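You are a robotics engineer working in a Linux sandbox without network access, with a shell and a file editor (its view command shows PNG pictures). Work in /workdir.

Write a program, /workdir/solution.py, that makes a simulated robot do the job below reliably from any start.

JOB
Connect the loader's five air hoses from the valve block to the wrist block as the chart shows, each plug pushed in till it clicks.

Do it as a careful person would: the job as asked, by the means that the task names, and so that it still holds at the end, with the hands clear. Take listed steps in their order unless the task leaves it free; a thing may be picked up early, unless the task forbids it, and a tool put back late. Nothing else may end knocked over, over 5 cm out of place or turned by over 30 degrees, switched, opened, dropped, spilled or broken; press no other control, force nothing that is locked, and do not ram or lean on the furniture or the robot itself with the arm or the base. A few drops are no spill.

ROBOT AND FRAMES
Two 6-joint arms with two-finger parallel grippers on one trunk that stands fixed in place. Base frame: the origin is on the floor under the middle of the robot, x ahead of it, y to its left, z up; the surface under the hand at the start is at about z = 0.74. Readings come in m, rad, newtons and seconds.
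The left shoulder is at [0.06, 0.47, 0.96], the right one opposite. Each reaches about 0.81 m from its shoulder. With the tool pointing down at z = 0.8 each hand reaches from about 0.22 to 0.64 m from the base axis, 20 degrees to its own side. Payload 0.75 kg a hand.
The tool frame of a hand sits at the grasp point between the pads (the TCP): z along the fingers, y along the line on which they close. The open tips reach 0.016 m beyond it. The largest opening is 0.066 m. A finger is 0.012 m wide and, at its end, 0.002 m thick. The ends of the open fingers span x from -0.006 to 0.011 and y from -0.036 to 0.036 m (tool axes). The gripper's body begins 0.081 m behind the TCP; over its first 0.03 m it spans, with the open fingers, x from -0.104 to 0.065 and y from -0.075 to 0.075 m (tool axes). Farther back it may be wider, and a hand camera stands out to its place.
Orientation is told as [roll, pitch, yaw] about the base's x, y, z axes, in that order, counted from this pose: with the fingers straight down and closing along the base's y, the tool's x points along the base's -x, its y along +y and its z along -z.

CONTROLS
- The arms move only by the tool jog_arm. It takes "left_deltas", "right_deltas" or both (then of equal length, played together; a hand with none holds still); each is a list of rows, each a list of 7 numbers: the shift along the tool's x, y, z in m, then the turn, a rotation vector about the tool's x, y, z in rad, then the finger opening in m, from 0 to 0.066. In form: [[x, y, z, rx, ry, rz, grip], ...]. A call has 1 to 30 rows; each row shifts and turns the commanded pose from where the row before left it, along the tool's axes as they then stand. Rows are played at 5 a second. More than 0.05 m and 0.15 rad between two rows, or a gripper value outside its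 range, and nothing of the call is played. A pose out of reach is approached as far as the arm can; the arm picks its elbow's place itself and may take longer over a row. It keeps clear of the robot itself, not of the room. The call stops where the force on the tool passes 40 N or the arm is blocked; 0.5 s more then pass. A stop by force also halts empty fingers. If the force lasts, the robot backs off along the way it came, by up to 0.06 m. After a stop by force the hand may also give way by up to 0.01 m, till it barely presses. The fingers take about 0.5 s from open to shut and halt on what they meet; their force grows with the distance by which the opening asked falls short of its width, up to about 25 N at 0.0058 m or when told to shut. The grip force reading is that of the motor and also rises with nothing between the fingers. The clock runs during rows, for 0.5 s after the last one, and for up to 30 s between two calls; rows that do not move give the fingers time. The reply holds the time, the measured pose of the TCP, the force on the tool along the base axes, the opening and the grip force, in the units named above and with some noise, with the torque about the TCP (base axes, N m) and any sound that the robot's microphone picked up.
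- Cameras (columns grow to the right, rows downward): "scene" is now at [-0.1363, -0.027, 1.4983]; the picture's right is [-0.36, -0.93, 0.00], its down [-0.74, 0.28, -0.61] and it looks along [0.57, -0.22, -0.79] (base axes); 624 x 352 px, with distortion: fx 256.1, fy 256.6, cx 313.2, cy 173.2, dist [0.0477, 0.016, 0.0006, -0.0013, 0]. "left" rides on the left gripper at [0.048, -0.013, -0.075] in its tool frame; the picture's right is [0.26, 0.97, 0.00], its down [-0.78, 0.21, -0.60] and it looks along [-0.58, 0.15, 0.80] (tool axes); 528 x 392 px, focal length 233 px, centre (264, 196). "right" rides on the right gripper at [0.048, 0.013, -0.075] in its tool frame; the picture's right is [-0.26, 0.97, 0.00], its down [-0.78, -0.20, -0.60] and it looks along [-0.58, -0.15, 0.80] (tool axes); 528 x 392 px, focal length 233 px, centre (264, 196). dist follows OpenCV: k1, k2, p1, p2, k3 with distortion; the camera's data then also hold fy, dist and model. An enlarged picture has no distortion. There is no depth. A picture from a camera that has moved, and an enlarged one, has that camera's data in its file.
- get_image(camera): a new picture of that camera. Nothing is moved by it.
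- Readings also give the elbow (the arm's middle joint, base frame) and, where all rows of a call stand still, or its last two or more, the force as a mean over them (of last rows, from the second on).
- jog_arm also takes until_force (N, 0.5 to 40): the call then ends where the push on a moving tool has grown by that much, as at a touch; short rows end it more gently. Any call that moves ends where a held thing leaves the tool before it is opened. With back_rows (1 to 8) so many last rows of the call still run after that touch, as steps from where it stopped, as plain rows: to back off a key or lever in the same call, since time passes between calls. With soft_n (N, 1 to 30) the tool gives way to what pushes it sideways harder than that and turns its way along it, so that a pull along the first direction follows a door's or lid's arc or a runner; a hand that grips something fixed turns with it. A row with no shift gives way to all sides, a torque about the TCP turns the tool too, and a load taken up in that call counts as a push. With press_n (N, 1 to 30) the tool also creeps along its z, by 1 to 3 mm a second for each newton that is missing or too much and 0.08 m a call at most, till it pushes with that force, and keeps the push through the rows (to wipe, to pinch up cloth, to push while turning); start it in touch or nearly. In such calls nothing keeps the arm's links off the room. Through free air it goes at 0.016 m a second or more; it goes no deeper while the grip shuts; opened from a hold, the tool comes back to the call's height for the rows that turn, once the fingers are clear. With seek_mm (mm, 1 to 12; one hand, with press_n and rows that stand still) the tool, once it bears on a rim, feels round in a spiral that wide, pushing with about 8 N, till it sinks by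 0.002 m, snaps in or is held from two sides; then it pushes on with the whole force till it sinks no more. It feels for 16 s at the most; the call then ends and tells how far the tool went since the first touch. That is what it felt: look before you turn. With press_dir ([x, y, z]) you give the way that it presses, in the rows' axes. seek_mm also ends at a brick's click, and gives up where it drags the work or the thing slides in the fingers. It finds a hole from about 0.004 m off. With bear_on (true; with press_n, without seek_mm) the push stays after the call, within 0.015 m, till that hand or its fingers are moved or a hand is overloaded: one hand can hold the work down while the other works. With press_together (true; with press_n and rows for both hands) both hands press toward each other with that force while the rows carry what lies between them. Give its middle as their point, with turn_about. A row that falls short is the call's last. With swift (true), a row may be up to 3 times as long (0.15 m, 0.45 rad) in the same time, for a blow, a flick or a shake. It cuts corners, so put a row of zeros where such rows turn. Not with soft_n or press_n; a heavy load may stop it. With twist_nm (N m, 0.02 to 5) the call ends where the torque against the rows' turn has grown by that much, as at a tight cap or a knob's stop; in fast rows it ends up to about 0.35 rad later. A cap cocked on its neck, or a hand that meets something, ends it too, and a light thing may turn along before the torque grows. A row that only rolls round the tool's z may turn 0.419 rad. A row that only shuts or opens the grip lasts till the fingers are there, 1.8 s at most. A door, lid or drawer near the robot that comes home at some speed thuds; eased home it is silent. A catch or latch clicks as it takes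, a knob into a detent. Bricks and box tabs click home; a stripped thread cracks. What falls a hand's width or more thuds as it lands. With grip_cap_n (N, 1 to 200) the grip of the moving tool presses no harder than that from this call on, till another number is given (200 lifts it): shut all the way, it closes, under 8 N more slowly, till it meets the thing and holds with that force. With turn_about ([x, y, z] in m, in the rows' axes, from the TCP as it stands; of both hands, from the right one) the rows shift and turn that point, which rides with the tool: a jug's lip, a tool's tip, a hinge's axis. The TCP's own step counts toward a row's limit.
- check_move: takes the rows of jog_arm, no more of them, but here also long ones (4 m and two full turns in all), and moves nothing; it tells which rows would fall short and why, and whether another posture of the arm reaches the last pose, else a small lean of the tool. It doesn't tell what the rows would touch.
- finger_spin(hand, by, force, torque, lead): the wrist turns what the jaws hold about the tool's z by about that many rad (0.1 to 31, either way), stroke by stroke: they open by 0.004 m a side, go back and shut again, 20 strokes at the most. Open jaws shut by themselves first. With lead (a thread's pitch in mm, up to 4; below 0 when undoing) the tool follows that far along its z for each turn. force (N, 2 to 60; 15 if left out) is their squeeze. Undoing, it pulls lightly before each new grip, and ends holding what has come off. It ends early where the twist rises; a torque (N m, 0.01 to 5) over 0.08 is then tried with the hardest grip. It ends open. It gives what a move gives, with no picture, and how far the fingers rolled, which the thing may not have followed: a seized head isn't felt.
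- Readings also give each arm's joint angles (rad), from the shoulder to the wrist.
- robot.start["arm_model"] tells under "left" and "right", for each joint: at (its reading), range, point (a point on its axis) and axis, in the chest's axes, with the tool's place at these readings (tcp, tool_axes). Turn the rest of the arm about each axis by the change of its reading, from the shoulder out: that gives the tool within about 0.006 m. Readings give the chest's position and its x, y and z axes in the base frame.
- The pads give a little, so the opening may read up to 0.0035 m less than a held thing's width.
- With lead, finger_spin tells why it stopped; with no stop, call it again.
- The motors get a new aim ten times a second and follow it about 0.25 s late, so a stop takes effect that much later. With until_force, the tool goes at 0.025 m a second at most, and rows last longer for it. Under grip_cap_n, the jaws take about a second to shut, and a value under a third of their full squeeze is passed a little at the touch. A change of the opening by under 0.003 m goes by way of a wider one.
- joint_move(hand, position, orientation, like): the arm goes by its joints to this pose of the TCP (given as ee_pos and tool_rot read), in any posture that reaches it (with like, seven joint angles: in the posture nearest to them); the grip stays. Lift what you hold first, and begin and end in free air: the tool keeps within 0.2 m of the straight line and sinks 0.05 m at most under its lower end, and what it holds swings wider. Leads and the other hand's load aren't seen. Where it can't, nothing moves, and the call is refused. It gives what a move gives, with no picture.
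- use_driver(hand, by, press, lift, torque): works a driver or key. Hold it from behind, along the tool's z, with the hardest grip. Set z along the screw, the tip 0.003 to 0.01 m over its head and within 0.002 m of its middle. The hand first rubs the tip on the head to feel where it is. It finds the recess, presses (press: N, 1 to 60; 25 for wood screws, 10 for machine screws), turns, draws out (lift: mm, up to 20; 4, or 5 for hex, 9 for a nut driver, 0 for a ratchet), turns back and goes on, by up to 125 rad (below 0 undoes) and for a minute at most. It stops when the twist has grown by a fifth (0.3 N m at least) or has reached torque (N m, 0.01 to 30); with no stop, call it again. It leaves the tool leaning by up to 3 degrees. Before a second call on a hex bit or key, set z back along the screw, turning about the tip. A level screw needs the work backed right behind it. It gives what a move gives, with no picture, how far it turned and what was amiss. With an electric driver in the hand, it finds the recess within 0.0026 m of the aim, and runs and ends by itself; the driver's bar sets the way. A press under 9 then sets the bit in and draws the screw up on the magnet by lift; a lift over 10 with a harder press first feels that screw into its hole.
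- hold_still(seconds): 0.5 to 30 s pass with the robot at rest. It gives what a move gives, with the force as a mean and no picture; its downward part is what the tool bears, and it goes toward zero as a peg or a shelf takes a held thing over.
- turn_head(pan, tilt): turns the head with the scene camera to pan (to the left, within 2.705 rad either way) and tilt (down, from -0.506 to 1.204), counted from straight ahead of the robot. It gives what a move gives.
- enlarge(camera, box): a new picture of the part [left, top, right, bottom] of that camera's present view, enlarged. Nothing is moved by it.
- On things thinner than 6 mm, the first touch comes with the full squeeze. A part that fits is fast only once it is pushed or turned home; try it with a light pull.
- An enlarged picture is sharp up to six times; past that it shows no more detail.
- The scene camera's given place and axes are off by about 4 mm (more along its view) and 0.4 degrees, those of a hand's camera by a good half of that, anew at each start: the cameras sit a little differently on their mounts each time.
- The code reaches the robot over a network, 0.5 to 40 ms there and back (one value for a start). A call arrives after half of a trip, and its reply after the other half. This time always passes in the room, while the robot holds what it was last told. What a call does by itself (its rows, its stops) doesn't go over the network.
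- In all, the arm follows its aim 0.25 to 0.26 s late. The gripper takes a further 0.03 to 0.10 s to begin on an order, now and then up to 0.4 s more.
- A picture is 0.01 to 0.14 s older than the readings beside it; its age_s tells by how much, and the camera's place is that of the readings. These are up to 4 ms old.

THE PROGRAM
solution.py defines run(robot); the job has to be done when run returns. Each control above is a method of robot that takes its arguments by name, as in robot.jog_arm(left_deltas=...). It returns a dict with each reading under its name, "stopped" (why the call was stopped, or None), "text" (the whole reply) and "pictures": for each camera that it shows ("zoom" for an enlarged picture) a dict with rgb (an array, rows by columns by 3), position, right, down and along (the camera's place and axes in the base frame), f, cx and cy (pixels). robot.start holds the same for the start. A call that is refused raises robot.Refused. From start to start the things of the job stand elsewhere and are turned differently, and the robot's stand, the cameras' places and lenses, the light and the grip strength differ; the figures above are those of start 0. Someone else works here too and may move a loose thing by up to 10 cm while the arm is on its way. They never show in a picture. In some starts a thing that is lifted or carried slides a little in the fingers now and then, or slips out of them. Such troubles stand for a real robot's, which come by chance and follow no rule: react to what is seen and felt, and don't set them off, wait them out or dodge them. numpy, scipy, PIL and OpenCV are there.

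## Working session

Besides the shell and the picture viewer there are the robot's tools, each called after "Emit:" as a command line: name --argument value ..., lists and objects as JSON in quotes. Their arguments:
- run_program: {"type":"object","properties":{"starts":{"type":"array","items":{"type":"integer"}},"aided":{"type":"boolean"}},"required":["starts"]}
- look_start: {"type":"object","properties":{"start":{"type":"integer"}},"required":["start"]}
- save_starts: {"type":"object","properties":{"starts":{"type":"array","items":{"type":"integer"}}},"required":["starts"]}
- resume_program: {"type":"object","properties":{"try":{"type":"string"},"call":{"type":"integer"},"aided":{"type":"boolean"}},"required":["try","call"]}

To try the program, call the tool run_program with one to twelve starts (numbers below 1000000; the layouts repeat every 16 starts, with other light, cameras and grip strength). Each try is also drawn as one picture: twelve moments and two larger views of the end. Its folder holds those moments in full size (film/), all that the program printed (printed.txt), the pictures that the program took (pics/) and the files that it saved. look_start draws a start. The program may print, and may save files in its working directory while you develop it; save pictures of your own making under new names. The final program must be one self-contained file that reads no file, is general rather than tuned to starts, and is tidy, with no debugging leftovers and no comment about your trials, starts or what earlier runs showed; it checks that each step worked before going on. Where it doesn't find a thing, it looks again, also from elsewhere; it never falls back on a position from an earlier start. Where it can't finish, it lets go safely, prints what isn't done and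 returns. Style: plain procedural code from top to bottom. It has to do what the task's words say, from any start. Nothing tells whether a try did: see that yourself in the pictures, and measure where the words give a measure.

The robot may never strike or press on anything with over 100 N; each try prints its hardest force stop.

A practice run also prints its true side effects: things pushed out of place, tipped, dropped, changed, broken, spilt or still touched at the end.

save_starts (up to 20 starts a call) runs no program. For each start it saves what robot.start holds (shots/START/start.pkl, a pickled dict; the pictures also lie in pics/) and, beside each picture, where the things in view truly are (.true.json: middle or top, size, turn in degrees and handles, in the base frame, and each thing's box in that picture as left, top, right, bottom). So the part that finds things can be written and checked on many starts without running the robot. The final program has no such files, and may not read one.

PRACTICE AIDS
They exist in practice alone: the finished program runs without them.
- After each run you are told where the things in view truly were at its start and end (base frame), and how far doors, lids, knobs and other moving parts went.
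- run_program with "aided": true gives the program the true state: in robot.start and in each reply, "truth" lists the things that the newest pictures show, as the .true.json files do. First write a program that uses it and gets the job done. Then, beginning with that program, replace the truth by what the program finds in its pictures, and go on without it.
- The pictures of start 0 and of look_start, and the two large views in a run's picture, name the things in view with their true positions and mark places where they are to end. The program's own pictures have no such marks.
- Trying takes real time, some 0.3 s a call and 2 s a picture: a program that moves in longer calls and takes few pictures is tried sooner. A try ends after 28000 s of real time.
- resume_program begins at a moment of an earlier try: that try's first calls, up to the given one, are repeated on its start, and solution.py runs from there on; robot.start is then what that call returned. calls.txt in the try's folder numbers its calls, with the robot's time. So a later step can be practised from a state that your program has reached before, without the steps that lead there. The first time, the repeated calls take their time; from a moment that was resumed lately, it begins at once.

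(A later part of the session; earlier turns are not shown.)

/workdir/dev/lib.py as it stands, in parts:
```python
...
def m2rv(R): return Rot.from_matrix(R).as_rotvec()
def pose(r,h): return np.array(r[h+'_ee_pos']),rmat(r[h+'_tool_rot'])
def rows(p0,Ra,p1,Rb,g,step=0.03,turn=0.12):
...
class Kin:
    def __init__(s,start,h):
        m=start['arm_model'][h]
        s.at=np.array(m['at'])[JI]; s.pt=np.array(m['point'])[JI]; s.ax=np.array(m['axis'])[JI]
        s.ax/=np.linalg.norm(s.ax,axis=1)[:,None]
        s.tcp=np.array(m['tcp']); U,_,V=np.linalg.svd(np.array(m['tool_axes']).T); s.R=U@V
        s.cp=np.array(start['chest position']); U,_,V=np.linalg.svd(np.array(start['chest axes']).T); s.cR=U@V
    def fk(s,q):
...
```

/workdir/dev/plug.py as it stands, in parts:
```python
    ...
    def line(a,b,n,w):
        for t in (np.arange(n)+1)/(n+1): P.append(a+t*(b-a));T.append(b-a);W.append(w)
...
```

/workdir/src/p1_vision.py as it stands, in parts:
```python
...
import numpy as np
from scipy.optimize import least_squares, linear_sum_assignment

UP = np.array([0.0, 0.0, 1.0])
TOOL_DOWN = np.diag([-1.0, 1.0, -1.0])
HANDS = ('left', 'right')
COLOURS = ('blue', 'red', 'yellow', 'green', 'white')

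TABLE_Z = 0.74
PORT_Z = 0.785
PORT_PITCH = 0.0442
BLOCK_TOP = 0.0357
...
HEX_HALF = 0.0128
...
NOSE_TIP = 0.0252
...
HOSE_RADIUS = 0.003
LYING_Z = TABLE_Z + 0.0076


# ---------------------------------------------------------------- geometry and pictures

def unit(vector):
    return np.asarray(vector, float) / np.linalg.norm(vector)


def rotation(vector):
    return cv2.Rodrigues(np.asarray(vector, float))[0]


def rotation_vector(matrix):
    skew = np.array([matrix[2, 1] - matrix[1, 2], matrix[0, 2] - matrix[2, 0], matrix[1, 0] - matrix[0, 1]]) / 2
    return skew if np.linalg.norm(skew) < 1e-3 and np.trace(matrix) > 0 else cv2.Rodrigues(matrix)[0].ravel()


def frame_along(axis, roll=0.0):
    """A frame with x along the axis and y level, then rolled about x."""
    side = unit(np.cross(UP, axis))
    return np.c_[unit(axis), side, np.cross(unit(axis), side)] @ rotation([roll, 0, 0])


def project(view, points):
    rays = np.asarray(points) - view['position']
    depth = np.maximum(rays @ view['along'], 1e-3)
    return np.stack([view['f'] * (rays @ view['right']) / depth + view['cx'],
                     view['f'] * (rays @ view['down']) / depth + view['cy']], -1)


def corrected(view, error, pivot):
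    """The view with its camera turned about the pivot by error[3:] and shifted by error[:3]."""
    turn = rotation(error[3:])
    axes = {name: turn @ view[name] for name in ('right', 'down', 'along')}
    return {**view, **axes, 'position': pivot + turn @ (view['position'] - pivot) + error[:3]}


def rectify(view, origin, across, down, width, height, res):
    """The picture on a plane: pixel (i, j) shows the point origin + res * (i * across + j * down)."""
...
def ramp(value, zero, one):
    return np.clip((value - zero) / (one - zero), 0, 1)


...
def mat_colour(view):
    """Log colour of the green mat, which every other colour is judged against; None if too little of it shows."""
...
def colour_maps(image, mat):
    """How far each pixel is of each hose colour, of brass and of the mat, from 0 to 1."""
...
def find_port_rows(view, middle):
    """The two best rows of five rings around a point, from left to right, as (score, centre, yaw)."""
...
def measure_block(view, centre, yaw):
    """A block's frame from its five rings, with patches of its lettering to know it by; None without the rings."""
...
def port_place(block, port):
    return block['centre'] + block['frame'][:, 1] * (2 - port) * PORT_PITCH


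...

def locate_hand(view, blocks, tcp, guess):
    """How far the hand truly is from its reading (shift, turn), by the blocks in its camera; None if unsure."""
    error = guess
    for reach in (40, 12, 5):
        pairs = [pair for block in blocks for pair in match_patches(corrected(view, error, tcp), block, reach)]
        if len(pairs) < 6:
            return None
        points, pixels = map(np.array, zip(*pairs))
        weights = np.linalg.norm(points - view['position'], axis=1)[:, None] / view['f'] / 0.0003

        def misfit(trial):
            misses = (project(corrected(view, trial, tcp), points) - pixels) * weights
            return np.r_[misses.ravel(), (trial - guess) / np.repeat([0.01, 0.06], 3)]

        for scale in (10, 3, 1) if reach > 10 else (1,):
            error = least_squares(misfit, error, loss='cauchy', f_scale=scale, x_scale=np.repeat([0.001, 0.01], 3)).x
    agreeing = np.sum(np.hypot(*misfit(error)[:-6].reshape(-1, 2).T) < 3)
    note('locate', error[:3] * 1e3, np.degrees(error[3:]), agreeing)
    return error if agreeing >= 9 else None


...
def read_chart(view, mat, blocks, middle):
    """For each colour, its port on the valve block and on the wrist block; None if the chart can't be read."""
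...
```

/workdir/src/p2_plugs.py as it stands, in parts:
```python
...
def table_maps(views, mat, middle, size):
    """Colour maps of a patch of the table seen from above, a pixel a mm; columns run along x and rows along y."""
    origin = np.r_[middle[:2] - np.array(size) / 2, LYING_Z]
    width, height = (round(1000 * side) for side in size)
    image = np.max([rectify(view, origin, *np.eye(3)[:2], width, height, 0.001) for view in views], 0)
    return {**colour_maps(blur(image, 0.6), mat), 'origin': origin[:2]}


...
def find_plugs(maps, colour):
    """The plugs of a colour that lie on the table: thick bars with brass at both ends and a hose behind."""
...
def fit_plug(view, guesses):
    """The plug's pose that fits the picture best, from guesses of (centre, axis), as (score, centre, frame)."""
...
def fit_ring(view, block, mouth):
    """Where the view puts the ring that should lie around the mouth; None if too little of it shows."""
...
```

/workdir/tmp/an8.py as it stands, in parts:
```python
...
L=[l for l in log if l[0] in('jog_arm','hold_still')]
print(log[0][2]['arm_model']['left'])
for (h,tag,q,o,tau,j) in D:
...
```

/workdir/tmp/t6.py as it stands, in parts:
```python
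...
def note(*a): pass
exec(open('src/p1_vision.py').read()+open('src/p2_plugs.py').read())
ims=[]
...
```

View /workdir/tmp/a.png

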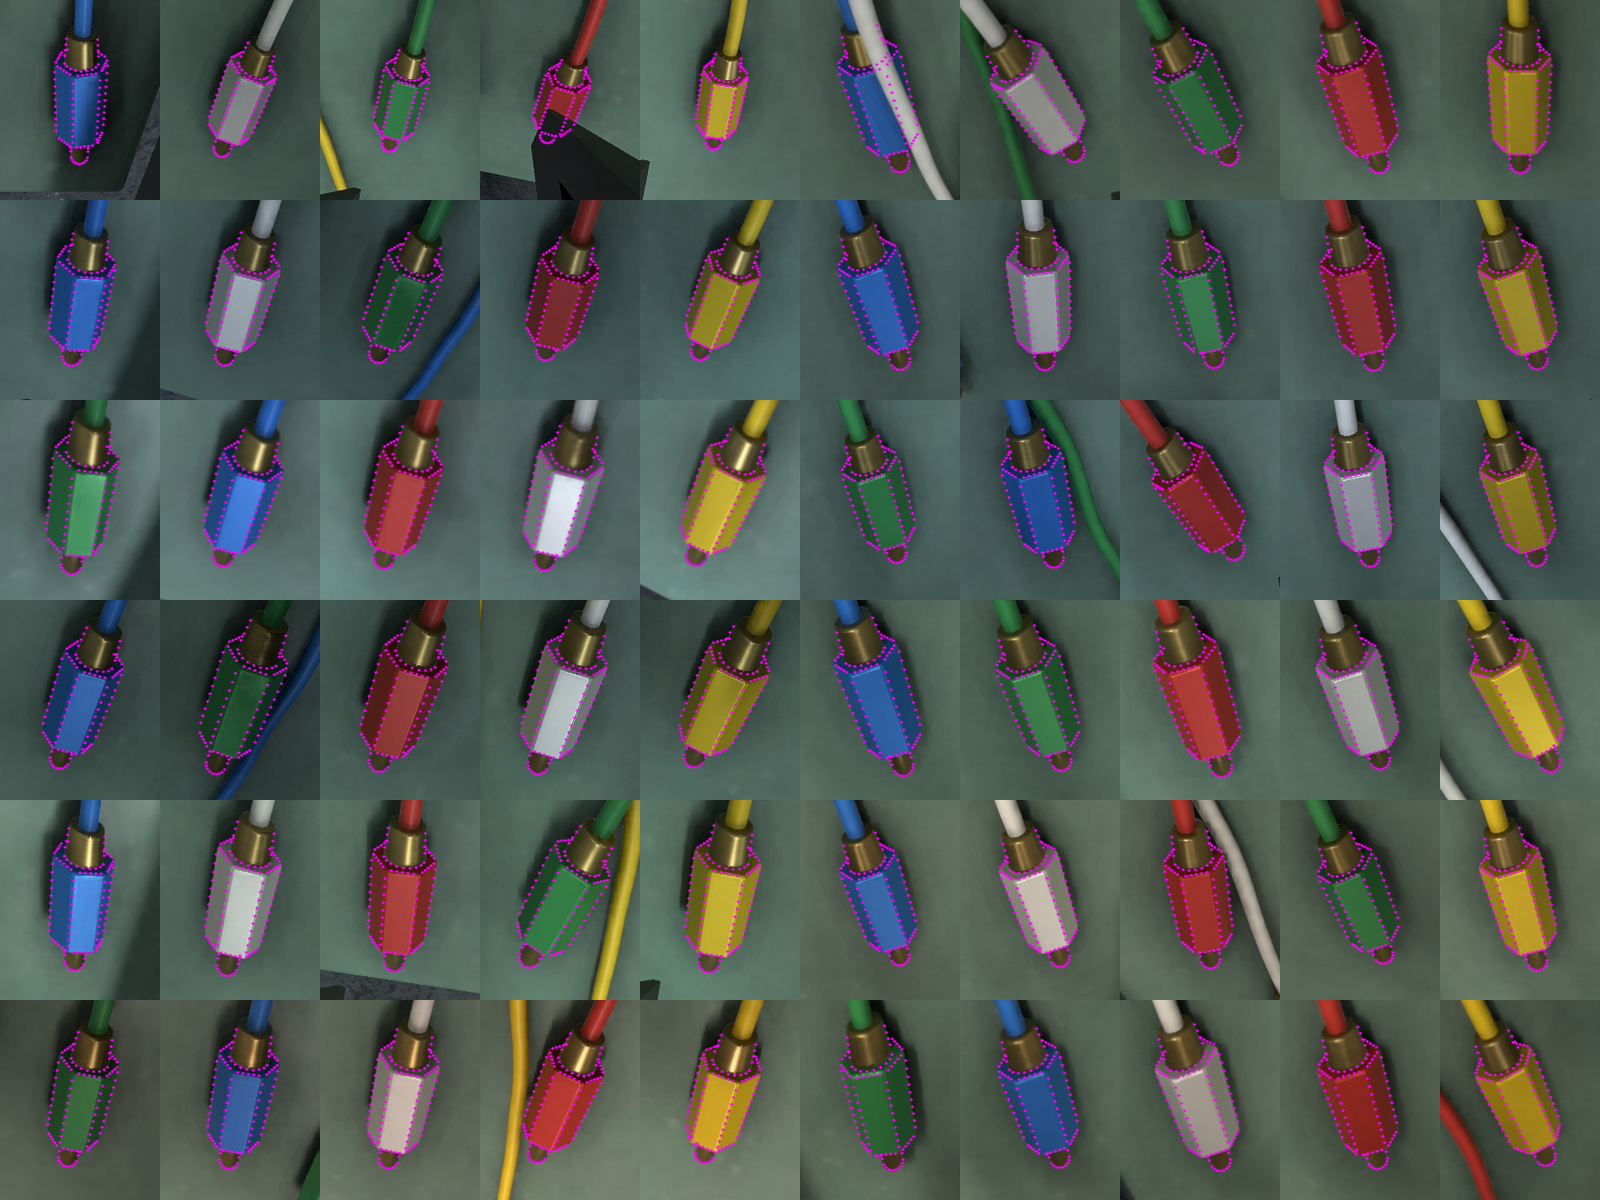

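```bash
cd /workdir; cat > src/p3_motion.py <<'E'


# ---------------------------------------------------------------- the hands

def new_hand(robot, name):
    """All that is kept about one hand; error is how far it truly is from its reading, as a shift and a turn."""
    model = robot.start['arm_model'][name]
    joints = {key: np.array(model[key], float)[JOINTS] for key in ('at', 'range', 'point', 'axis')}
    u, _, v = np.linalg.svd(np.array(model['tool_axes']).T)
    hand = {'robot': robot, 'name': name, 'reply': robot.start, 'error': np.zeros(6), 'grip': WIDE_OPEN, 'middle': None,
            'joints': joints, 'tool': (np.array(model['tcp']), u @ v)}
    position, frame = tool_pose(hand)
    view = robot.start['pictures'][name]
    hand['camera'] = {**view, 'position': frame.T @ (view['position'] - position),
                      **{axis: frame.T @ view[axis] for axis in ('right', 'down', 'along')}}
    return hand


def reading(hand, name):
    return np.array(hand['reply'][hand['name'] + '_' + name])


def tool_pose(hand):
    """Where the TCP and the tool's frame truly are, as far as is known."""
    frame = Rotation.from_euler('xyz', reading(hand, 'tool_rot')).as_matrix() @ TOOL_DOWN
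    return reading(hand, 'ee_pos') + hand['error'][:3], rotation(hand['error'][3:]) @ frame


def tool_frame(axis, pitch, roll):
    """The tool over a plug with this axis: its fingers lean toward the nose by pitch, then it rolls about the axis."""
    return frame_along(axis, roll) @ rotation([0, -pitch, 0]) @ TOOL_DOWN


def arm_pose(hand, angles):
    """The TCP, the tool's frame, the Jacobian and the joints' places at these angles."""
    joints, start = hand['joints'], hand['robot'].start
    turn, offset = np.array(start['chest axes']).T, np.array(start['chest position'])
    axes, points = [], []
    for axis, point, angle in zip(joints['axis'], joints['point'], angles - joints['at']):
        axes.append(turn @ axis)
        points.append(turn @ point + offset)
        turn = turn @ rotation(axis * angle)
        offset = points[-1] - turn @ point
    tcp = turn @ hand['tool'][0] + offset
    return tcp, turn @ hand['tool'][1], np.c_[np.cross(axes, tcp - points), axes].T, np.array(points)


def strain(hand, position, frame):
    """How awkward a pose is for the arm: 0 with room to spare, infinite if it is out of reach."""
    position, frame = position - hand['error'][:3], rotation(-hand['error'][3:]) @ frame
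    angles = hand['joints']['at'].copy()
    tcp, _, _, points = arm_pose(hand, angles)
    stretch = np.linalg.norm(position - frame[:, 2] * np.linalg.norm(tcp - points[4]) - points[1])
    if stretch > FULL_STRETCH:
        return np.inf
    for _ in range(25):
        tcp, tool, jacobian, _ = arm_pose(hand, angles)
        miss = np.r_[position - tcp, rotation_vector(frame @ tool.T)]
        if np.abs(miss).max() < 1e-3:
            break
        step = np.linalg.solve(jacobian.T @ jacobian + 1e-5 * np.eye(6), jacobian.T @ miss)
        angles += step * min(1, 0.35 / np.abs(step).max())
    low, high = hand['joints']['range'].T
    if np.abs(miss).max() > 1e-3 or np.any(angles < low + 0.1) or np.any(angles > high - 0.1) or angles[4] < 0.25:
        return np.inf
    return ramp(stretch, FULL_STRETCH - 0.04, FULL_STRETCH) ** 2 + ramp(angles[4], 0.7, 0.25) ** 2


def rows_for(frame, travel, turn, grip, step):
    """Rows that shift a tool with this frame by travel and turn it by turn, both along the base axes."""
    count = int(max(1, np.ceil(np.linalg.norm(travel) / step), np.ceil(np.linalg.norm(turn) / (0.1 + step))))
    return [np.r_[(rotation(turn * k / count) @ frame).T @ travel / count, frame.T @ turn / count, grip].tolist()
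            for k in range(count)]


def shift(hand, travel, turn=np.zeros(3), step=0.03, rest=0):
    """Move the hand's command by a travel and a turn; False if the arm was stopped or fell short."""
    unturn = rotation(-hand['error'][3:])
    rows = rows_for(unturn @ tool_pose(hand)[1], travel, unturn @ turn, hand['grip'], step)
    rows += [[0, 0, 0, 0, 0, 0, hand['grip']]] * rest
    for first in range(0, len(rows), 30):
        hand['reply'] = hand['robot'].jog_arm(**{hand['name'] + '_deltas': rows[first:first + 30]})
        if hand['reply']['stopped'] or 'out of reach' in hand['reply']['text']:
            note('STOP', hand['name'], hand['reply']['stopped'], [l for l in hand['reply']['text'].split('\n') if 'reach' in l])
            return False
    return True


def move(hand, position, frame, step=0.03):
    now, turned = tool_pose(hand)
    return shift(hand, position - now, rotation_vector(frame @ turned.T), step)


def glide(hand, position, frame, axis):
    """A slow step along an axis toward a pose, taking out most of the hand's offset from that line."""
    now, turned = tool_pose(hand)
    miss = position - now
    return shift(hand, 0.7 * miss + 0.3 * axis * (miss @ axis), 0.7 * rotation_vector(frame @ turned.T), 0.004)


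def set_grip(hand, opening):
    hand['grip'] = opening
    shift(hand, np.zeros(3), rest=2)


def holds_plug(hand):
    return hand['grip'] == 0 and 0.011 < reading(hand, 'opening') < 0.019


def in_reach(hand, poses):
    """Whether the robot itself finds that the hand can go through these poses."""
    rows, unturn, (now, turned) = [], rotation(-hand['error'][3:]), tool_pose(hand)
    for position, frame in poses:
        rows += rows_for(unturn @ turned, position - now, unturn @ rotation_vector(frame @ turned.T), hand['grip'], 4)
        now, turned = position, frame
    text = hand['robot'].check_move(**{hand['name'] + '_deltas': rows})['text']
    note('check', hand['name'], text[:200])
    return 'every row is in reach' in text


def park(hand):
    """Take the empty hand up and to its own side, out of the scene camera's view of the table."""
    goal = np.array([0.30, 0.44 if hand['name'] == 'left' else -0.46, 1.02])
    position, frame = tool_pose(hand)
    if position[2] < 0.87:
        shift(hand, UP * (0.89 - position[2]))
    for _ in range(3):
        if np.linalg.norm(tool_pose(hand)[0] - goal) > 0.025:
            move(hand, goal, TOOL_DOWN, 0.04)


# ---------------------------------------------------------------- looking

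def zoom(robot, camera, view, point, angle):
    """An enlarged picture around a point, reaching about an angle to either side; view tells where the camera is."""
    size = np.array(view['rgb'].shape[1::-1])
    half = size / 2 * min(1, 2 * angle * view['f'] / size[0])
    middle = np.clip(project(view, point), half, size - half)
    return robot.enlarge(camera=camera, box=np.r_[middle - half, middle + half].astype(int).tolist())['pictures']['zoom']


def hand_view(hand, point=None, angle=None):
    """The hand camera's picture with the hand's error put right: all of it, or enlarged around a point."""
    position, frame = tool_pose(hand)
    if point is None:
        view = hand['robot'].get_image(camera=hand['name'])['pictures'][hand['name']]
    else:
        view = zoom(hand['robot'], hand['name'], hand['camera'], frame.T @ (point - position), angle)
    view = corrected(view, hand['error'], reading(hand, 'ee_pos'))
    if point is None and mat_colour(view) is not None:
        hand['mat'] = mat_colour(view)
    return view


def update_error(hand, blocks):
    """Measure the hand's error anew against the blocks; False if they didn't show well enough."""
    change = locate_hand(hand_view(hand), blocks, tool_pose(hand)[0])
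    if change is not None:
        turn = rotation_vector(rotation(change[3:]) @ rotation(hand['error'][3:]))
        hand['error'] = np.r_[hand['error'][:3] + change[:3], turn]
    note('error', hand['name'], hand['error'][:3] * 1e3, np.degrees(hand['error'][3:]))
    return change is not None


def survey(robot):
    """Find both blocks and read the chart, turning the head elsewhere if need be; None if that fails."""
    for pan, tilt in ((-0.08, 0.85), (0.1, 0.8), (-0.3, 0.8)):
        robot.turn_head(pan=pan, tilt=tilt)
        scene = robot.get_image(camera='scene')['pictures']['scene']
        ahead = np.array([0.55, 0.9 * np.sin(pan), 0.8])
        wide = zoom(robot, 'scene', scene, ahead, 0.45)
        blocks = [measure_block(zoom(robot, 'scene', scene, centre + 0.01, 0.2), centre, yaw)
                  for _, centre, yaw in find_port_rows(wide, ahead)]
        mat = mat_colour(wide)
        if mat is None or len(blocks) < 2 or None in blocks:
            continue
        behind = (blocks[0]['centre'] + blocks[1]['centre']) / 2 + 0.22 * blocks[0]['frame'][:, 0] + 0.09 * UP
        for aside, angle in ((0, 0.3), (0.12, 0.3), (-0.12, 0.3), (0, 0.5)):
            middle = behind + aside * blocks[0]['frame'][:, 1]
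            chart = read_chart(zoom(robot, 'scene', scene, middle, angle), mat, blocks, middle)
            if chart:
                return {'scene': scene, 'mat': mat, 'blocks': blocks, 'chart': chart, 'seated': set()}
    return None


def calibrate(hand, block, blocks):
    """Show the hand its block, from one place after another, till its error is known."""
    ahead, left, _ = block['frame'].T
    for back, aside, height, pitch in ((0.065, 0, 0.085, 0.45), (0.08, 0.03, 0.11, 0.35), (0.08, -0.03, 0.09, 0.55)):
        move(hand, block['centre'] - back * ahead + aside * left + height * UP, tool_frame(ahead, pitch, 0), 0.04)
        if update_error(hand, blocks):
            return True
    return False


def plugs_in(maps, cell, colours):
    """The plugs of these colours that lie in front of the blocks."""
    block = cell['blocks'][0]
    return [plug for colour in colours for plug in find_plugs(maps, colour)
            if (plug['centre'] - block['centre']) @ block['frame'][:, 0] < 0]


def plugs_from_head(robot, cell, colours):
    valve, wrist = [block['centre'] * [1, 1, 0] + [-0.16, 0, LYING_Z] for block in cell['blocks']]
    views = [zoom(robot, 'scene', cell['scene'], point, 0.31) for point in (valve + [0, 0.03, 0], wrist - [0, 0.08, 0])]
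    cell['table'] = table_maps(views, cell['mat'], (valve + wrist) / 2 - [0.01, 0.02, 0], (0.38, 0.9))
    return plugs_in(cell['table'], cell, colours)


def plugs_from_hand(hand, cell, colours, aside):
    """Look straight down beside the robot's deck, which hides the table's near edge from the head."""
    side = HANDS.index(hand['name'])
    position = np.array([0.27, cell['blocks'][side]['centre'][1] + (1 - 2 * side) * aside, 0.98])
    move(hand, position, tool_frame(np.array([1.0, 0, 0]), -0.1, 0), 0.04)
    return plugs_in(table_maps([hand_view(hand)], hand['mat'], position, (0.3, 0.56)), cell, colours)
E
cat > src/p4_job.py <<'E'


# ---------------------------------------------------------------- planning

def gripper_points(opening):
    """Points on the outside of the fingers, of the rail and of the camera, in the tool's frame."""
    points = [(x * (0.006 + 0.28 * up), y * (opening / 2 + 0.002 + 0.4 * up), FINGER_TIP - up)
              for up in np.arange(0, 0.08, 0.008) for x in (-1, 0, 1) for y in (-1, 1)]
    points += [(x, y, -0.079) for x in (-0.025, 0.025) for y in np.linspace(-0.08, 0.08, 9)]
    return np.array(points + [(x, y, -0.078) for x in (-0.104, 0.07) for y in (-0.035, 0, 0.035)])


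def clearance(cell, position, frame):
    """How far the gripper stays from the blocks and from the plugs that are seated in them."""
    points, gaps = position + gripper_points(0.026) @ frame.T, []
    for side, block in enumerate(cell['blocks']):
        x, y, z = ((points - block['centre']) @ block['frame']).T
        for front, half_width, top in ((0, 0.114, BLOCK_TOP), (-0.005, 0.136, TABLE_Z + 0.007 - PORT_Z)):
            gaps.append(np.max([front - x, np.abs(y) - half_width, z - top], 0).min())
        for port in [cell['chart'][colour][side] for colour, end in cell['seated'] if end == side]:
            gaps.append(np.linalg.norm([np.minimum(x + 0.036, 0), y - (2 - port) * PORT_PITCH, z], axis=0).min() - 0.009)
    return min(gaps)


def grasp_pose(hand, plug, pitch, roll):
    """The tool's pose with its fingertips on the table, either side of a lying plug."""
    axis = unit(plug['frame'][:, 0] * [1, 1, 0])
    frame = tool_frame(axis, pitch, roll)
    tips = plug['centre'] - 0.0015 * axis - (hand['middle'] or 0) * frame[:, 1] - 0.003 * frame_along(axis, roll)[:, 2]
    return tips - FINGER_TIP * frame[:, 2], frame


def plan_insertion(hand, cell, end, pitch):
    """The least awkward roll of the hand at an end's port, as (cost, roll)."""
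    block = cell['blocks'][end[1]]
    ahead, mouth, options = block['frame'][:, 0], port_place(block, cell['chart'][end[0]][end[1]]), []
    for roll in np.radians(range(-40, 41, 8)):
        frame = tool_frame(ahead, pitch, roll)
        position = mouth - HEX_HALF * ahead - 0.0135 * frame[:, 2]
        options.append((4 * roll ** 2 + max(strain(hand, position + lead * ahead, frame) for lead in (-0.045, 0.015)), roll))
    return min(options)


def plan_grasps(hand, cell, plug):
    """The ways in which a hand can take a plug, best first, as (cost, pitch, roll)."""
    options = []
    for pitch in PITCHES:
        for roll in np.radians(range(-32, 33, 8)):
            position, frame = grasp_pose(hand, plug, pitch, roll)
            room = clearance(cell, position, frame)
            if room > 0.002:
                cost = 8 * roll ** 2 + 2 * abs(pitch - PITCHES[0]) + 3 * ramp(room, 0.012, 0.002)
                options.append((cost + strain(hand, position, frame), pitch, roll))
    return sorted(option for option in options if option[0] < np.inf)


def approach(position, frame):
    """The poses on the way down to a grasp."""
    hover = position - HOVER * frame[:, 2]
    return [(np.r_[hover[:2], 0.89], frame), (hover, frame), (position, frame)]


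def plan_job(hands, cell, plug, end):
    """The hand, pitch and rolls with which a plug is best taken to its port; None if no hand can do both."""
    options = []
    for hand in hands:
        grasps = plan_grasps(hand, cell, plug)
        insertions = {pitch: plan_insertion(hand, cell, end, pitch) for pitch in {grasp[1] for grasp in grasps}}
        options += [(cost + insertions[pitch][0] + 0.5 * (hand is not hands[end[1]]), hand['name'], pitch, roll)
                    for cost, pitch, roll in grasps]
    for cost, name, pitch, roll in sorted(options)[:14]:
        hand = hands[HANDS.index(name)]
        if cost < np.inf and in_reach(hand, approach(*grasp_pose(hand, plug, pitch, roll))):
            note('plan', end, name, 'pitch', np.degrees(pitch), 'roll', np.degrees(roll), 'cost', cost)
            return hand, pitch, roll
    return None


def assign_ends(cell, plugs):
    """Pairs of a lying plug and the end (colour, block) that it is to be: the one more to the left goes to the valves."""
    pairs = []
    for plug in plugs:
        sides = [side for side in (0, 1) if (plug['colour'], side) not in cell['seated']]
        twins = [other for other in plugs if other['colour'] == plug['colour'] and other is not plug]
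        leftward = plug['centre'][1] - twins[0]['centre'][1] if twins else plug['frame'][1, 0]
        if sides:
            pairs.append((plug, (plug['colour'], sides[0] if leftward > 0 else sides[-1])))
    return pairs


# ---------------------------------------------------------------- taking a plug

def look_closely(hand, cell, plug):
    """The plug as the hand's camera now finds it near where it was; None if it isn't there."""
    view = hand_view(hand, plug['centre'], 0.55)
    mat = mat_colour(view)
    maps = table_maps([view], hand['mat'] if mat is None else mat, plug['centre'], (0.16, 0.16))
    near = [found for found in find_plugs(maps, plug['colour']) if np.linalg.norm(found['centre'] - plug['centre']) < 0.05]
    if not near:
        note('not seen closely')
        return None
    found = near[0]
    score, centre, frame = fit_plug(view, [(found['centre'], found['frame'][:, 0])])
    note('close', score, (centre - plug['centre']) * 1e3, (centre - found['centre']) * 1e3, 'crowding', found['crowding'])
    return {**found, 'centre': centre, 'frame': frame} if score > 0.48 else found


def measure_hold(hand, view):
    """Find how the plug sits in the fingers; False if it doesn't show there."""
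    position, frame = tool_pose(hand)
    centre, axis = position + frame @ hand['held'][0], frame @ hand['held'][1]
    score, centre_now, plug = fit_plug(view, [(centre, axis)])
    if score < 0.52:
        slid = [(centre + along * axis, rotation(tip * frame[:, 1]) @ axis)
                for along in (-0.008, 0, 0.008) for tip in (-0.2, 0, 0.2)]
        score, centre_now, plug = fit_plug(view, slid)
    note('hold', score, frame.T @ (centre_now - position) * 1e3, frame.T @ plug[:, 0], reading(hand, 'opening'))
    if score > 0.45:
        hand['held'] = frame.T @ (centre_now - position), frame.T @ plug[:, 0]
    return score > 0.45


def held_view(hand):
    position, frame = tool_pose(hand)
    return hand_view(hand, position + frame @ (hand['held'][0] + 0.008 * hand['held'][1]), 0.38)


def touch_down(hand, position, frame):
    """Go along the fingers through a pose till they stop on something; gives how far past the pose that is."""
    down = frame[:, 2]
    for depth in (-0.016, -0.009):
        glide(hand, position + depth * down, frame, down)
    depth = (tool_pose(hand)[0] - position) @ down
    for _ in range(8):
        going, before = glide(hand, position + (depth + 0.003) * down, frame, down), depth
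        depth = (tool_pose(hand)[0] - position) @ down
        note('  touch', frame.T @ (tool_pose(hand)[0] - position) * 1e3, reading(hand, 'force'))
        if not going or depth - before < 0.001:
            break
    return depth


def pick_up(hand, cell, plug, pitch, roll):
    """Take a plug from the table and lift it; False, with the hand empty and raised, if that didn't work."""
    hand['grip'] = 0.036
    for pose in approach(*grasp_pose(hand, plug, pitch, roll))[:2]:
        move(hand, *pose, 0.04)
    for height in (0.025, None):
        seen = look_closely(hand, cell, plug)
        if seen is None or np.linalg.norm((seen['centre'] - plug['centre'])[:2]) > 0.03:
            return False
        plug = seen
        position, frame = grasp_pose(hand, plug, pitch, roll)
        if height:
            move(hand, position - height * frame[:, 2], frame, 0.01)
    hand['grip'] = 0.027 if hand['middle'] is None else 0.023
    touch_down(hand, position, frame)
    set_grip(hand, 0)
    position, turned = tool_pose(hand)
    hand['held'] = turned.T @ (plug['centre'] - position), turned.T @ unit(plug['frame'][:, 0] * [1, 1, 0])
    note('gripped', reading(hand, 'opening'), reading(hand, 'grip_force'), hand['held'][0] * 1e3)
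    if holds_plug(hand):
        shift(hand, -0.03 * frame[:, 2], step=0.008)
        if holds_plug(hand) and measure_hold(hand, held_view(hand)):
            hand['middle'] = hand['held'][0][1]
            return True
        touch_down(hand, position, frame)
    let_go(hand)
    return False


def let_go(hand):
    set_grip(hand, 0.026)
    shift(hand, -0.05 * tool_pose(hand)[1][:, 2], step=0.012)


# ---------------------------------------------------------------- plugging it in

def nose_pose(hand, tip, axis, roll):
    """The tool's pose that puts the held plug's nose at a point, along an axis."""
    centre, held_axis = hand['held']
    frame = frame_along(axis, roll) @ (TOOL_DOWN @ frame_along(held_axis * [-1, 1, -1])).T
    return tip - frame @ (centre + NOSE_TIP * held_axis), frame


def nose_offset(hand, block, mouth):
    """The held plug's nose from a port's mouth, in the block's frame."""
    position, frame = tool_pose(hand)
    return block['frame'].T @ (position + frame @ (hand['held'][0] + NOSE_TIP * hand['held'][1]) - mouth)


def sight(hand, block, mouth):
    """Measure the plug and the port's ring in one picture, and take their offset up into the hand's error."""
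    view = held_view(hand)
    if not holds_plug(hand) or not measure_hold(hand, view):
        return False
    ring = fit_ring(view, block, mouth)
    if ring is not None:
        hand['error'][:3] += mouth - ring
    note('sight', None if ring is None else (mouth - ring) * 1e3, 'nose', nose_offset(hand, block, mouth) * 1e3)
    return True


def yielding(hand, force):
    """How far the command must lie beyond the tool (travel, turn) for the soft joints to put this force on the plug."""
    jacobian = arm_pose(hand, reading(hand, 'joint angles')[JOINTS])[2]
    wrench = np.r_[force, np.cross(tool_pose(hand)[1] @ hand['held'][0], force)]
    return np.split(jacobian @ (jacobian.T @ wrench / JOINT_STIFFNESS), 2)


def push_home(hand, block, mouth, roll):
    """Push the entered plug along its axis, harder step by step, till it clicks; then ease off."""
    ahead, force, clicked = block['frame'][:, 0], 0, False
    depth = nose_offset(hand, block, mouth)[0] - 0.0015
    while force < 20 and not clicked:
        now, turned = tool_pose(hand)
        gone = nose_offset(hand, block, mouth)[0] - depth
        depth += gone
        position, frame = nose_pose(hand, mouth + depth * ahead, ahead, roll)
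        travel, turn = yielding(hand, 2 * ahead)
        going = shift(hand, travel + gone * ahead + 0.5 * (position - now),
                      turn + 0.3 * rotation_vector(frame @ turned.T), 0.004, rest=1)
        force += 2
        clicked = any(sound in str(hand['reply'].get('heard')) for sound in ('snap', 'click'))
        note('  push', force, nose_offset(hand, block, mouth) * 1e3, reading(hand, 'force'), reading(hand, 'opening'), hand['reply'].get('heard'))
        if not going:
            return clicked
    shift(hand, *yielding(hand, -force * ahead), 0.005)
    note('  eased', nose_offset(hand, block, mouth) * 1e3, reading(hand, 'force'))
    return clicked


def plug_in(hand, cell, end):
    """Carry the held plug to an end's port and push it in till it clicks; False if it didn't."""
    block = cell['blocks'][end[1]]
    ahead, left, _ = block['frame'].T
    mouth = port_place(block, cell['chart'][end[0]][end[1]])
    roll = plan_insertion(hand, cell, end, np.arcsin(hand['held'][1][2]))[1]
    note('insert', end, 'roll', np.degrees(roll))
    above, frame = nose_pose(hand, mouth - 0.035 * ahead + 0.07 * UP, ahead, roll)
    start = tool_pose(hand)[0]
    shift(hand, np.r_[0.2 * (above - start)[:2], above[2] - start[2]], step=0.02)
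    if holds_plug(hand):
        move(hand, above, frame, 0.025)
    if not holds_plug(hand):
        return False
    update_error(hand, cell['blocks'])
    for up, aside in ((0, 0), (0, 0), (0.0015, 0), (-0.0015, 0), (0, 0.0015), (0, -0.0015)):
        move(hand, *nose_pose(hand, mouth - 0.036 * ahead, ahead, roll), 0.015)
        for depth in (-0.03, -0.023, -0.017, -0.012, -0.008, -0.005, -0.002, 0.001, 0.004, 0.006):
            glide(hand, *nose_pose(hand, mouth + depth * ahead + up * UP + aside * left, ahead, roll), ahead)
            note('  glide', depth, nose_offset(hand, block, mouth) * 1e3, reading(hand, 'force'), hand['reply'].get('heard'))
            if depth in (-0.03, -0.012) and not sight(hand, block, mouth):
                return False
        if nose_offset(hand, block, mouth)[0] > 0.003 and push_home(hand, block, mouth, roll):
            return True
        shift(hand, -0.025 * ahead, step=0.004)
    return False


def lay_down(hand, cell):
    """Set the held plug back on the table in front of the blocks and let go."""
    block = cell['blocks'][0]
    if holds_plug(hand):
        position, frame = tool_pose(hand)
        room = (block['centre'] - position) @ block['frame'][:, 0]
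        shift(hand, -max(0, 0.11 - room) * block['frame'][:, 0], step=0.02)
        position = tool_pose(hand)[0]
        position[2] = LYING_Z - (frame @ hand['held'][0])[2]
        move(hand, position - 0.025 * frame[:, 2], frame, 0.02)
        touch_down(hand, position, frame)
    let_go(hand)


def unseated_ends(robot, cell):
    """The ends that the head's camera doesn't find fully home in their ports."""
    ends = set()
    for side, block in enumerate(cell['blocks']):
        ahead, left, _ = block['frame'].T
        view = zoom(robot, 'scene', cell['scene'], block['centre'] - 0.01 * ahead, 0.2)
        for colour in COLOURS:
            mouth = port_place(block, cell['chart'][colour][side])
            strip = colour_maps(rectify(view, mouth + 0.006 * left, -left, -ahead, 25, 80, 0.0005), cell['mat'])
            score, centre, frame = fit_plug(view, [(mouth - HEX_HALF * ahead, ahead)])
            note('seated', colour, side, strip[colour][4:40].mean(), strip[colour][:, [1, 2, 22, 23]].mean(1).sum() / 2, score, (centre - mouth) * 1e3)
            if strip[colour][4:40].mean() < 0.5:
                ends.add((colour, side))
    return ends


# ---------------------------------------------------------------- the job

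def next_job(robot, hands, cell, failures):
    """The plug to deal with next, with its end and plan: free ones first, and those nearest to the blocks."""
    colours = [colour for colour in COLOURS if not {(colour, 0), (colour, 1)} <= cell['seated']]

    def rank(pair):
        plug, (colour, side) = pair
        return (3 * plug['crowding'] - 10 * plug['centre'][0] - ((colour, 1 - side) in cell['seated'])
                + 1.5 * failures.count((colour, side)))

    for hand, aside in [(None, 0)] + [(hand, aside) for aside in (0.03, 0.13) for hand in hands]:
        if hand is None:
            plugs = plugs_from_head(robot, cell, colours)
        elif any((colour, HANDS.index(hand['name'])) not in cell['seated'] for colour in colours):
            plugs = plugs_from_hand(hand, cell, colours, aside)
            park(hand)
        else:
            continue
        for plug, end in sorted(assign_ends(cell, plugs), key=rank):
            note('plug', end, plug['centre'], np.degrees(np.arctan2(plug['frame'][1, 0], plug['frame'][0, 0])), plug['score'], 'crowding', plug['crowding'])
        for plug, end in sorted(assign_ends(cell, plugs), key=rank):
            plan = plan_job(hands, cell, plug, end)
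            if plan:
                return plug, end, plan
    return None


def connect_hoses(robot, hands, cell):
    failures = []
    while len(failures) < 16:
        note_state(hands, cell, failures)
        if len(cell['seated']) == len(ENDS):
            cell['seated'] -= unseated_ends(robot, cell)
            if len(cell['seated']) == len(ENDS):
                return
        job = next_job(robot, hands, cell, failures)
        if job is None:
            return
        plug, end, (hand, pitch, roll) = job
        if not pick_up(hand, cell, plug, pitch, roll):
            failures.append(end)
        elif plug_in(hand, cell, end):
            cell['seated'].add(end)
            let_go(hand)
        else:
            failures.append(end)
            lay_down(hand, cell)
        note('== after', end, 'seated' if end in cell['seated'] else 'FAILED', hand['reply']['time'])
        park(hand)


def run(robot):
    hands = [new_hand(robot, name) for name in HANDS]
    for hand in hands:
        park(hand)
    cell = survey(robot)
    if cell is None:
        print('No hose is connected: the blocks or the chart were not found.')
        return
    for hand, block in zip(hands, cell['blocks']):
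        calibrate(hand, block, cell['blocks'])
        park(hand)
    connect_hoses(robot, hands, cell)
    for colour, side in sorted(ENDS - cell['seated']):
        print(f'Not done: the {colour} hose is not plugged into the {BLOCK_NAMES[side]} block.')
E
python3 - <<'E'
s=open('/workdir/src/p1_vision.py').read()
s=s.replace("from scipy.optimize import least_squares, linear_sum_assignment\n","from scipy.optimize import least_squares, linear_sum_assignment\nfrom scipy.spatial.transform import Rotation\n")
s=s.replace("""COLOURS = ('blue', 'red', 'yellow', 'green', 'white')
""","""BLOCK_NAMES = ('valve', 'wrist')
COLOURS = ('blue', 'red', 'yellow', 'green', 'white')
ENDS = {(colour, side) for colour in COLOURS for side in (0, 1)}
""")
s=s.replace("""LYING_Z = TABLE_Z + 0.0076
""","""LYING_Z = TABLE_Z + 0.0076

JOINTS = [0, 1, 3, 4, 5, 6]
JOINT_STIFFNESS = np.array([77.0, 240.0, 210.0, 46.0, 95.0, 30.0])
FULL_STRETCH = 0.59
WIDE_OPEN = 0.066
FINGER_TIP = 0.016
HOVER = 0.055
PITCHES = np.radians([26, 20, 14])
""")
s=s.replace("def locate_hand(view, blocks, tcp, guess):","def locate_hand(view, blocks, tcp):")
s=s.replace('''    """How far the hand truly is from its reading (shift, turn), by the blocks in its camera; None if unsure."""
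    error = guess''','''    """The shift and turn that make a hand camera's view agree with the blocks; None if too little of them shows."""
    error = np.zeros(6)''')
s=s.replace("(trial - guess) / np.repeat","trial / np.repeat")
open('/workdir/src/p1_vision.py','w').write(s)
E
cat > src/devhead.py <<'E'


# ---- dev only
import pickle as _pickle, time as _time, traceback as _tb
np.set_printoptions(precision=3, suppress=True, linewidth=200)
_LOG = []; _STATES = []; _NPIC = [0]
def note(*a):
    with open('notes.txt', 'a') as f:
        print(f'[{len(_LOG)}]', *[round(float(x), 4) if isinstance(x, (float, np.floating)) else x for x in a], file=f)
def note_state(hands, cell, failures):
    _STATES.append(len(_LOG))
    _pickle.dump(([{k: v for k, v in h.items() if k != 'robot'} for h in hands], {k: v for k, v in cell.items() if k != 'table'}, failures, hands[0]['robot'].start), open(f'state_{len(_LOG)}.pkl', 'wb'))
class _Spy:
    def __init__(s, robot): s._r = robot; s.start = robot.start; s.Refused = robot.Refused
    def __getattr__(s, name):
        def call(**k):
            r = getattr(s._r, name)(**k)
            _LOG.append((name, k, {a: b for a, b in r.items() if a != 'pictures'}))
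            if r.get('pictures'):
                v = list(r['pictures'].values())[0]; cv2.imwrite(f'v{len(_LOG):04d}.png', v['rgb'][..., ::-1]); _LOG[-1][2]['view'] = {a: b for a, b in v.items() if a != 'rgb'}
            if r.get('heard'): note('HEARD', r['heard'])
            return r
        return call
_run = run
def run(robot):
    t = _time.time(); spy = _Spy(robot)
    try:
        if RESUME:
            hands, cell, failures, spy.start = _pickle.load(open(RESUME, 'rb'))
            for h in hands: h['robot'] = spy
            connect_hoses(spy, hands, cell)
        else: _run(spy)
    except Exception: note(_tb.format_exc()); raise
    finally:
        _pickle.dump(_LOG, open('log.pkl', 'wb')); L = open('notes.txt').read()
        print('calls', len(_LOG), 'real', round(_time.time() - t), 'seated', L.count(' seated ') - L.count('] seated '), 'failed', L.count('FAILED'), 'stops', L.count('STOP'))
E
cat > build.py <<'E'
import sys,re
src=''.join(open(f'/workdir/src/{p}.py').read() for p in ('p1_vision','p2_plugs','p3_motion','p4_job'))
if len(sys.argv)>1 and sys.argv[1]=='final':
    src=''.join(l for l in src.splitlines(True) if not re.match(r'\s*note(_\w+)?\(',l))
else:
    src+=open('/workdir/src/devhead.py').read()+f"RESUME = {repr('/workdir/runs/'+sys.argv[1]) if len(sys.argv)>1 else None}\n"
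compile(src,'solution.py','exec'); open('/workdir/solution.py','w').write(src)
E
python3 build.py; python3 - <<'E'
import sys,pickle,time,types,numpy as np
sys.path.insert(0,'/workdir'); import solution as S
S.note=lambda *a:print(*a)
log=pickle.load(open('/workdir/runs/018_start0/log.pkl','rb'))
robot=types.SimpleNamespace(start=log[0][2]); hands=[S.new_hand(robot,n) for n in S.HANDS]
Z=[list(r['pictures'].values())[0] for n,k,r,_ in log if n=='enlarge' and k['camera']=='scene']
rows=S.find_port_rows(Z[0],np.array([0.55,-0.08])); B=[S.measure_block(z,*r[1:]) for z,r in zip(Z[1:3],rows)]
cell=dict(blocks=B,chart={'blue': (0, 1), 'red': (1, 0), 'yellow': (2, 3), 'green': (3, 4), 'white': (4, 2)},seated=set())
M=S.table_maps(Z[3:5],S.mat_colour(Z[0]),np.array([0.34,-0.08]),(0.38,0.9))
S.in_reach=lambda *a:True
for plug,end in S.assign_ends(cell,S.plugs_in(M,cell,S.COLOURS)):
    t=time.time(); r=S.plan_job(hands,cell,plug,end); print('   ',plug['centre'],plug['crowding'],r and S.plan_insertion(r[0],cell,end,r[1]),round(time.time()-t,1))
h=hands[0]; h['held']=(np.array([-0.003,0.002,0.014]),np.array([-np.cos(.4),0,np.sin(.4)]))
print(S.nose_pose(h,np.zeros(3),np.array([1.,0,0]),0.3)[1],S.tool_frame(np.array([1.,0,0]),0.4,0.3))
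print(S.arm_pose(h,S.reading(h,'joint angles')[S.JOINTS])[:2],S.tool_pose(h))
E
```

```text
block [0.515 0.08  0.785] -0.17874498834051505 [0.906 0.907 0.913 0.914 0.915] 0.04420003878843254
block [ 0.514 -0.202  0.785] -0.1984238903609852 [0.934 0.944 0.945 0.934 0.936] 0.04420022170340816
plan ('blue', 1) right pitch 26.0 roll 0.0 cost 0.05709198305261647
    [ 0.278 -0.232  0.748] 0.48228294 (np.float64(0.05709198305261647), np.float64(0.0)) 0.7
plan ('red', 1) right pitch 26.0 roll 0.0 cost 0.0008139364738627643
    [ 0.358 -0.243  0.748] 0.11781955 (np.float64(0.0008139364738627643), np.float64(0.0)) 0.7
plan ('red', 0) left pitch 26.0 roll -16.0 cost 0.6325210061779265
    [0.478 0.204 0.748] 0.08435202 (np.float64(0.008664530454747299), np.float64(0.0)) 0.6
plan ('yellow', 1) right pitch 20.0 roll 8.0 cost 0.4496036840549857
    [ 0.441 -0.301  0.748] 0.2871225 (np.float64(0.08420005488487133), np.float64(-0.13962634015954636)) 0.6
plan ('yellow', 0) left pitch 26.0 roll 0.0 cost 0.0
    [0.402 0.153 0.748] 0.04794967 (np.float64(0.0), np.float64(0.0)) 0.6
plan ('green', 0) left pitch 26.0 roll -8.0 cost 0.2704154065546533
    [0.368 0.057 0.748] 0.0 (np.float64(0.07972748155883488), np.float64(-0.13962634015954636)) 0.8
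plan ('green', 1) right pitch 26.0 roll 0.0 cost 0.2638787611913188
    [ 0.311 -0.399  0.748] 0.0 (np.float64(0.2638787611913188), np.float64(-0.13962634015954636)) 0.8
plan ('white', 0) left pitch 26.0 roll 0.0 cost 0.368722154443446
    [0.304 0.123 0.748] 0.0 (np.float64(0.368722154443446), np.float64(-0.2792526803190927)) 0.7
plan ('white', 1) right pitch 26.0 roll 0.0 cost 0.0815192980785384
    [ 0.321 -0.325  0.748] 0.968112 (np.float64(0.0815192980785384), np.float64(-0.13962634015954636)) 0.6
[[-0.921  0.     0.389]
 [ 0.115  0.955  0.272]
 [-0.372  0.296 -0.88 ]] [[-0.921  0.     0.389]
 [ 0.115  0.955  0.272]
 [-0.372  0.296 -0.88 ]]
(array([0.346, 0.072, 1.031]), array([[-1.   ,  0.005, -0.013],
       [ 0.005,  1.   ,  0.019],
       [ 0.013,  0.019, -1.   ]])) (array([0.345, 0.072, 1.032]), array([[-1.   ,  0.005, -0.014],
       [ 0.005,  1.   ,  0.018],
       [ 0.014,  0.018, -1.   ]]))
```

Emit:
run_program --starts '[0]' --aided true

```text
start 0: the program ran to its end; ended at 465 s after 409 calls; force stops 0; side effects: none; picture: runs/019_start0/film.png
truly, at the start (base frame, m): green air hose middle [0.325, -0.167, 0.744]; green hose plug middle [0.371, 0.058, 0.748], turned 50.0 degrees; green hose plug middle [0.315, -0.397, 0.748], turned 116.0 degrees; blue air hose middle [0.239, -0.004, 0.744]; blue hose plug middle [0.282, -0.231, 0.748], turned 21.0 degrees; white air hose middle [0.28, -0.101, 0.75]; white hose plug middle [0.307, 0.124, 0.748], turned 165.0 degrees; white hose plug middle [0.323, -0.323, 0.748], turned 21.0 degrees; red air hose middle [0.421, -0.021, 0.745]; red hose plug middle [0.478, 0.203, 0.748], turned 27.0 degrees; red hose plug middle [0.361, -0.243, 0.748], turned 106.0 degrees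; yellow air hose middle [0.435, -0.074, 0.743]; yellow hose plug middle [0.403, 0.154, 0.748], turned 53.0 degrees; yellow hose plug middle [0.443, -0.3, 0.748], turned 36.0 degrees; new cartridge middle [0.385, -0.5, 0.77], turned 90.0 degrees
truly, at the end (base frame, m): green air hose middle [0.37, -0.145, 0.756]; green hose plug middle [0.363, 0.069, 0.748], turned 8.0 degrees; green hose plug middle [0.504, -0.288, 0.785], turned 83.0 degrees; blue air hose middle [0.414, 0.006, 0.776]; blue hose plug middle [0.504, 0.168, 0.785], turned -95.0 degrees; blue hose plug middle [0.503, -0.156, 0.785], turned -80.0 degrees; white air hose middle [0.392, -0.108, 0.766]; white hose plug middle [0.504, -0.008, 0.785], turned 90.0 degrees; white hose plug middle [0.503, -0.2, 0.785], turned 90.0 degrees; red air hose middle [0.395, 0.006, 0.765]; red hose plug middle [0.503, 0.124, 0.785], turned 91.0 degrees; red hose plug middle [0.504, -0.112, 0.785], turned 64.0 degrees; yellow air hose middle [0.415, -0.082, 0.772]; yellow hose plug middle [0.504, 0.08, 0.785], turned -144.0 degrees; yellow hose plug middle [0.503, -0.244, 0.785], turned 81.0 degrees; clamp nut middle [0.415, -0.64, 0.87], turned -90.0 degrees
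Not done: the green hose is not plugged into the valve block.
calls 409 real 857 seated 9 failed 0 stops 1
```

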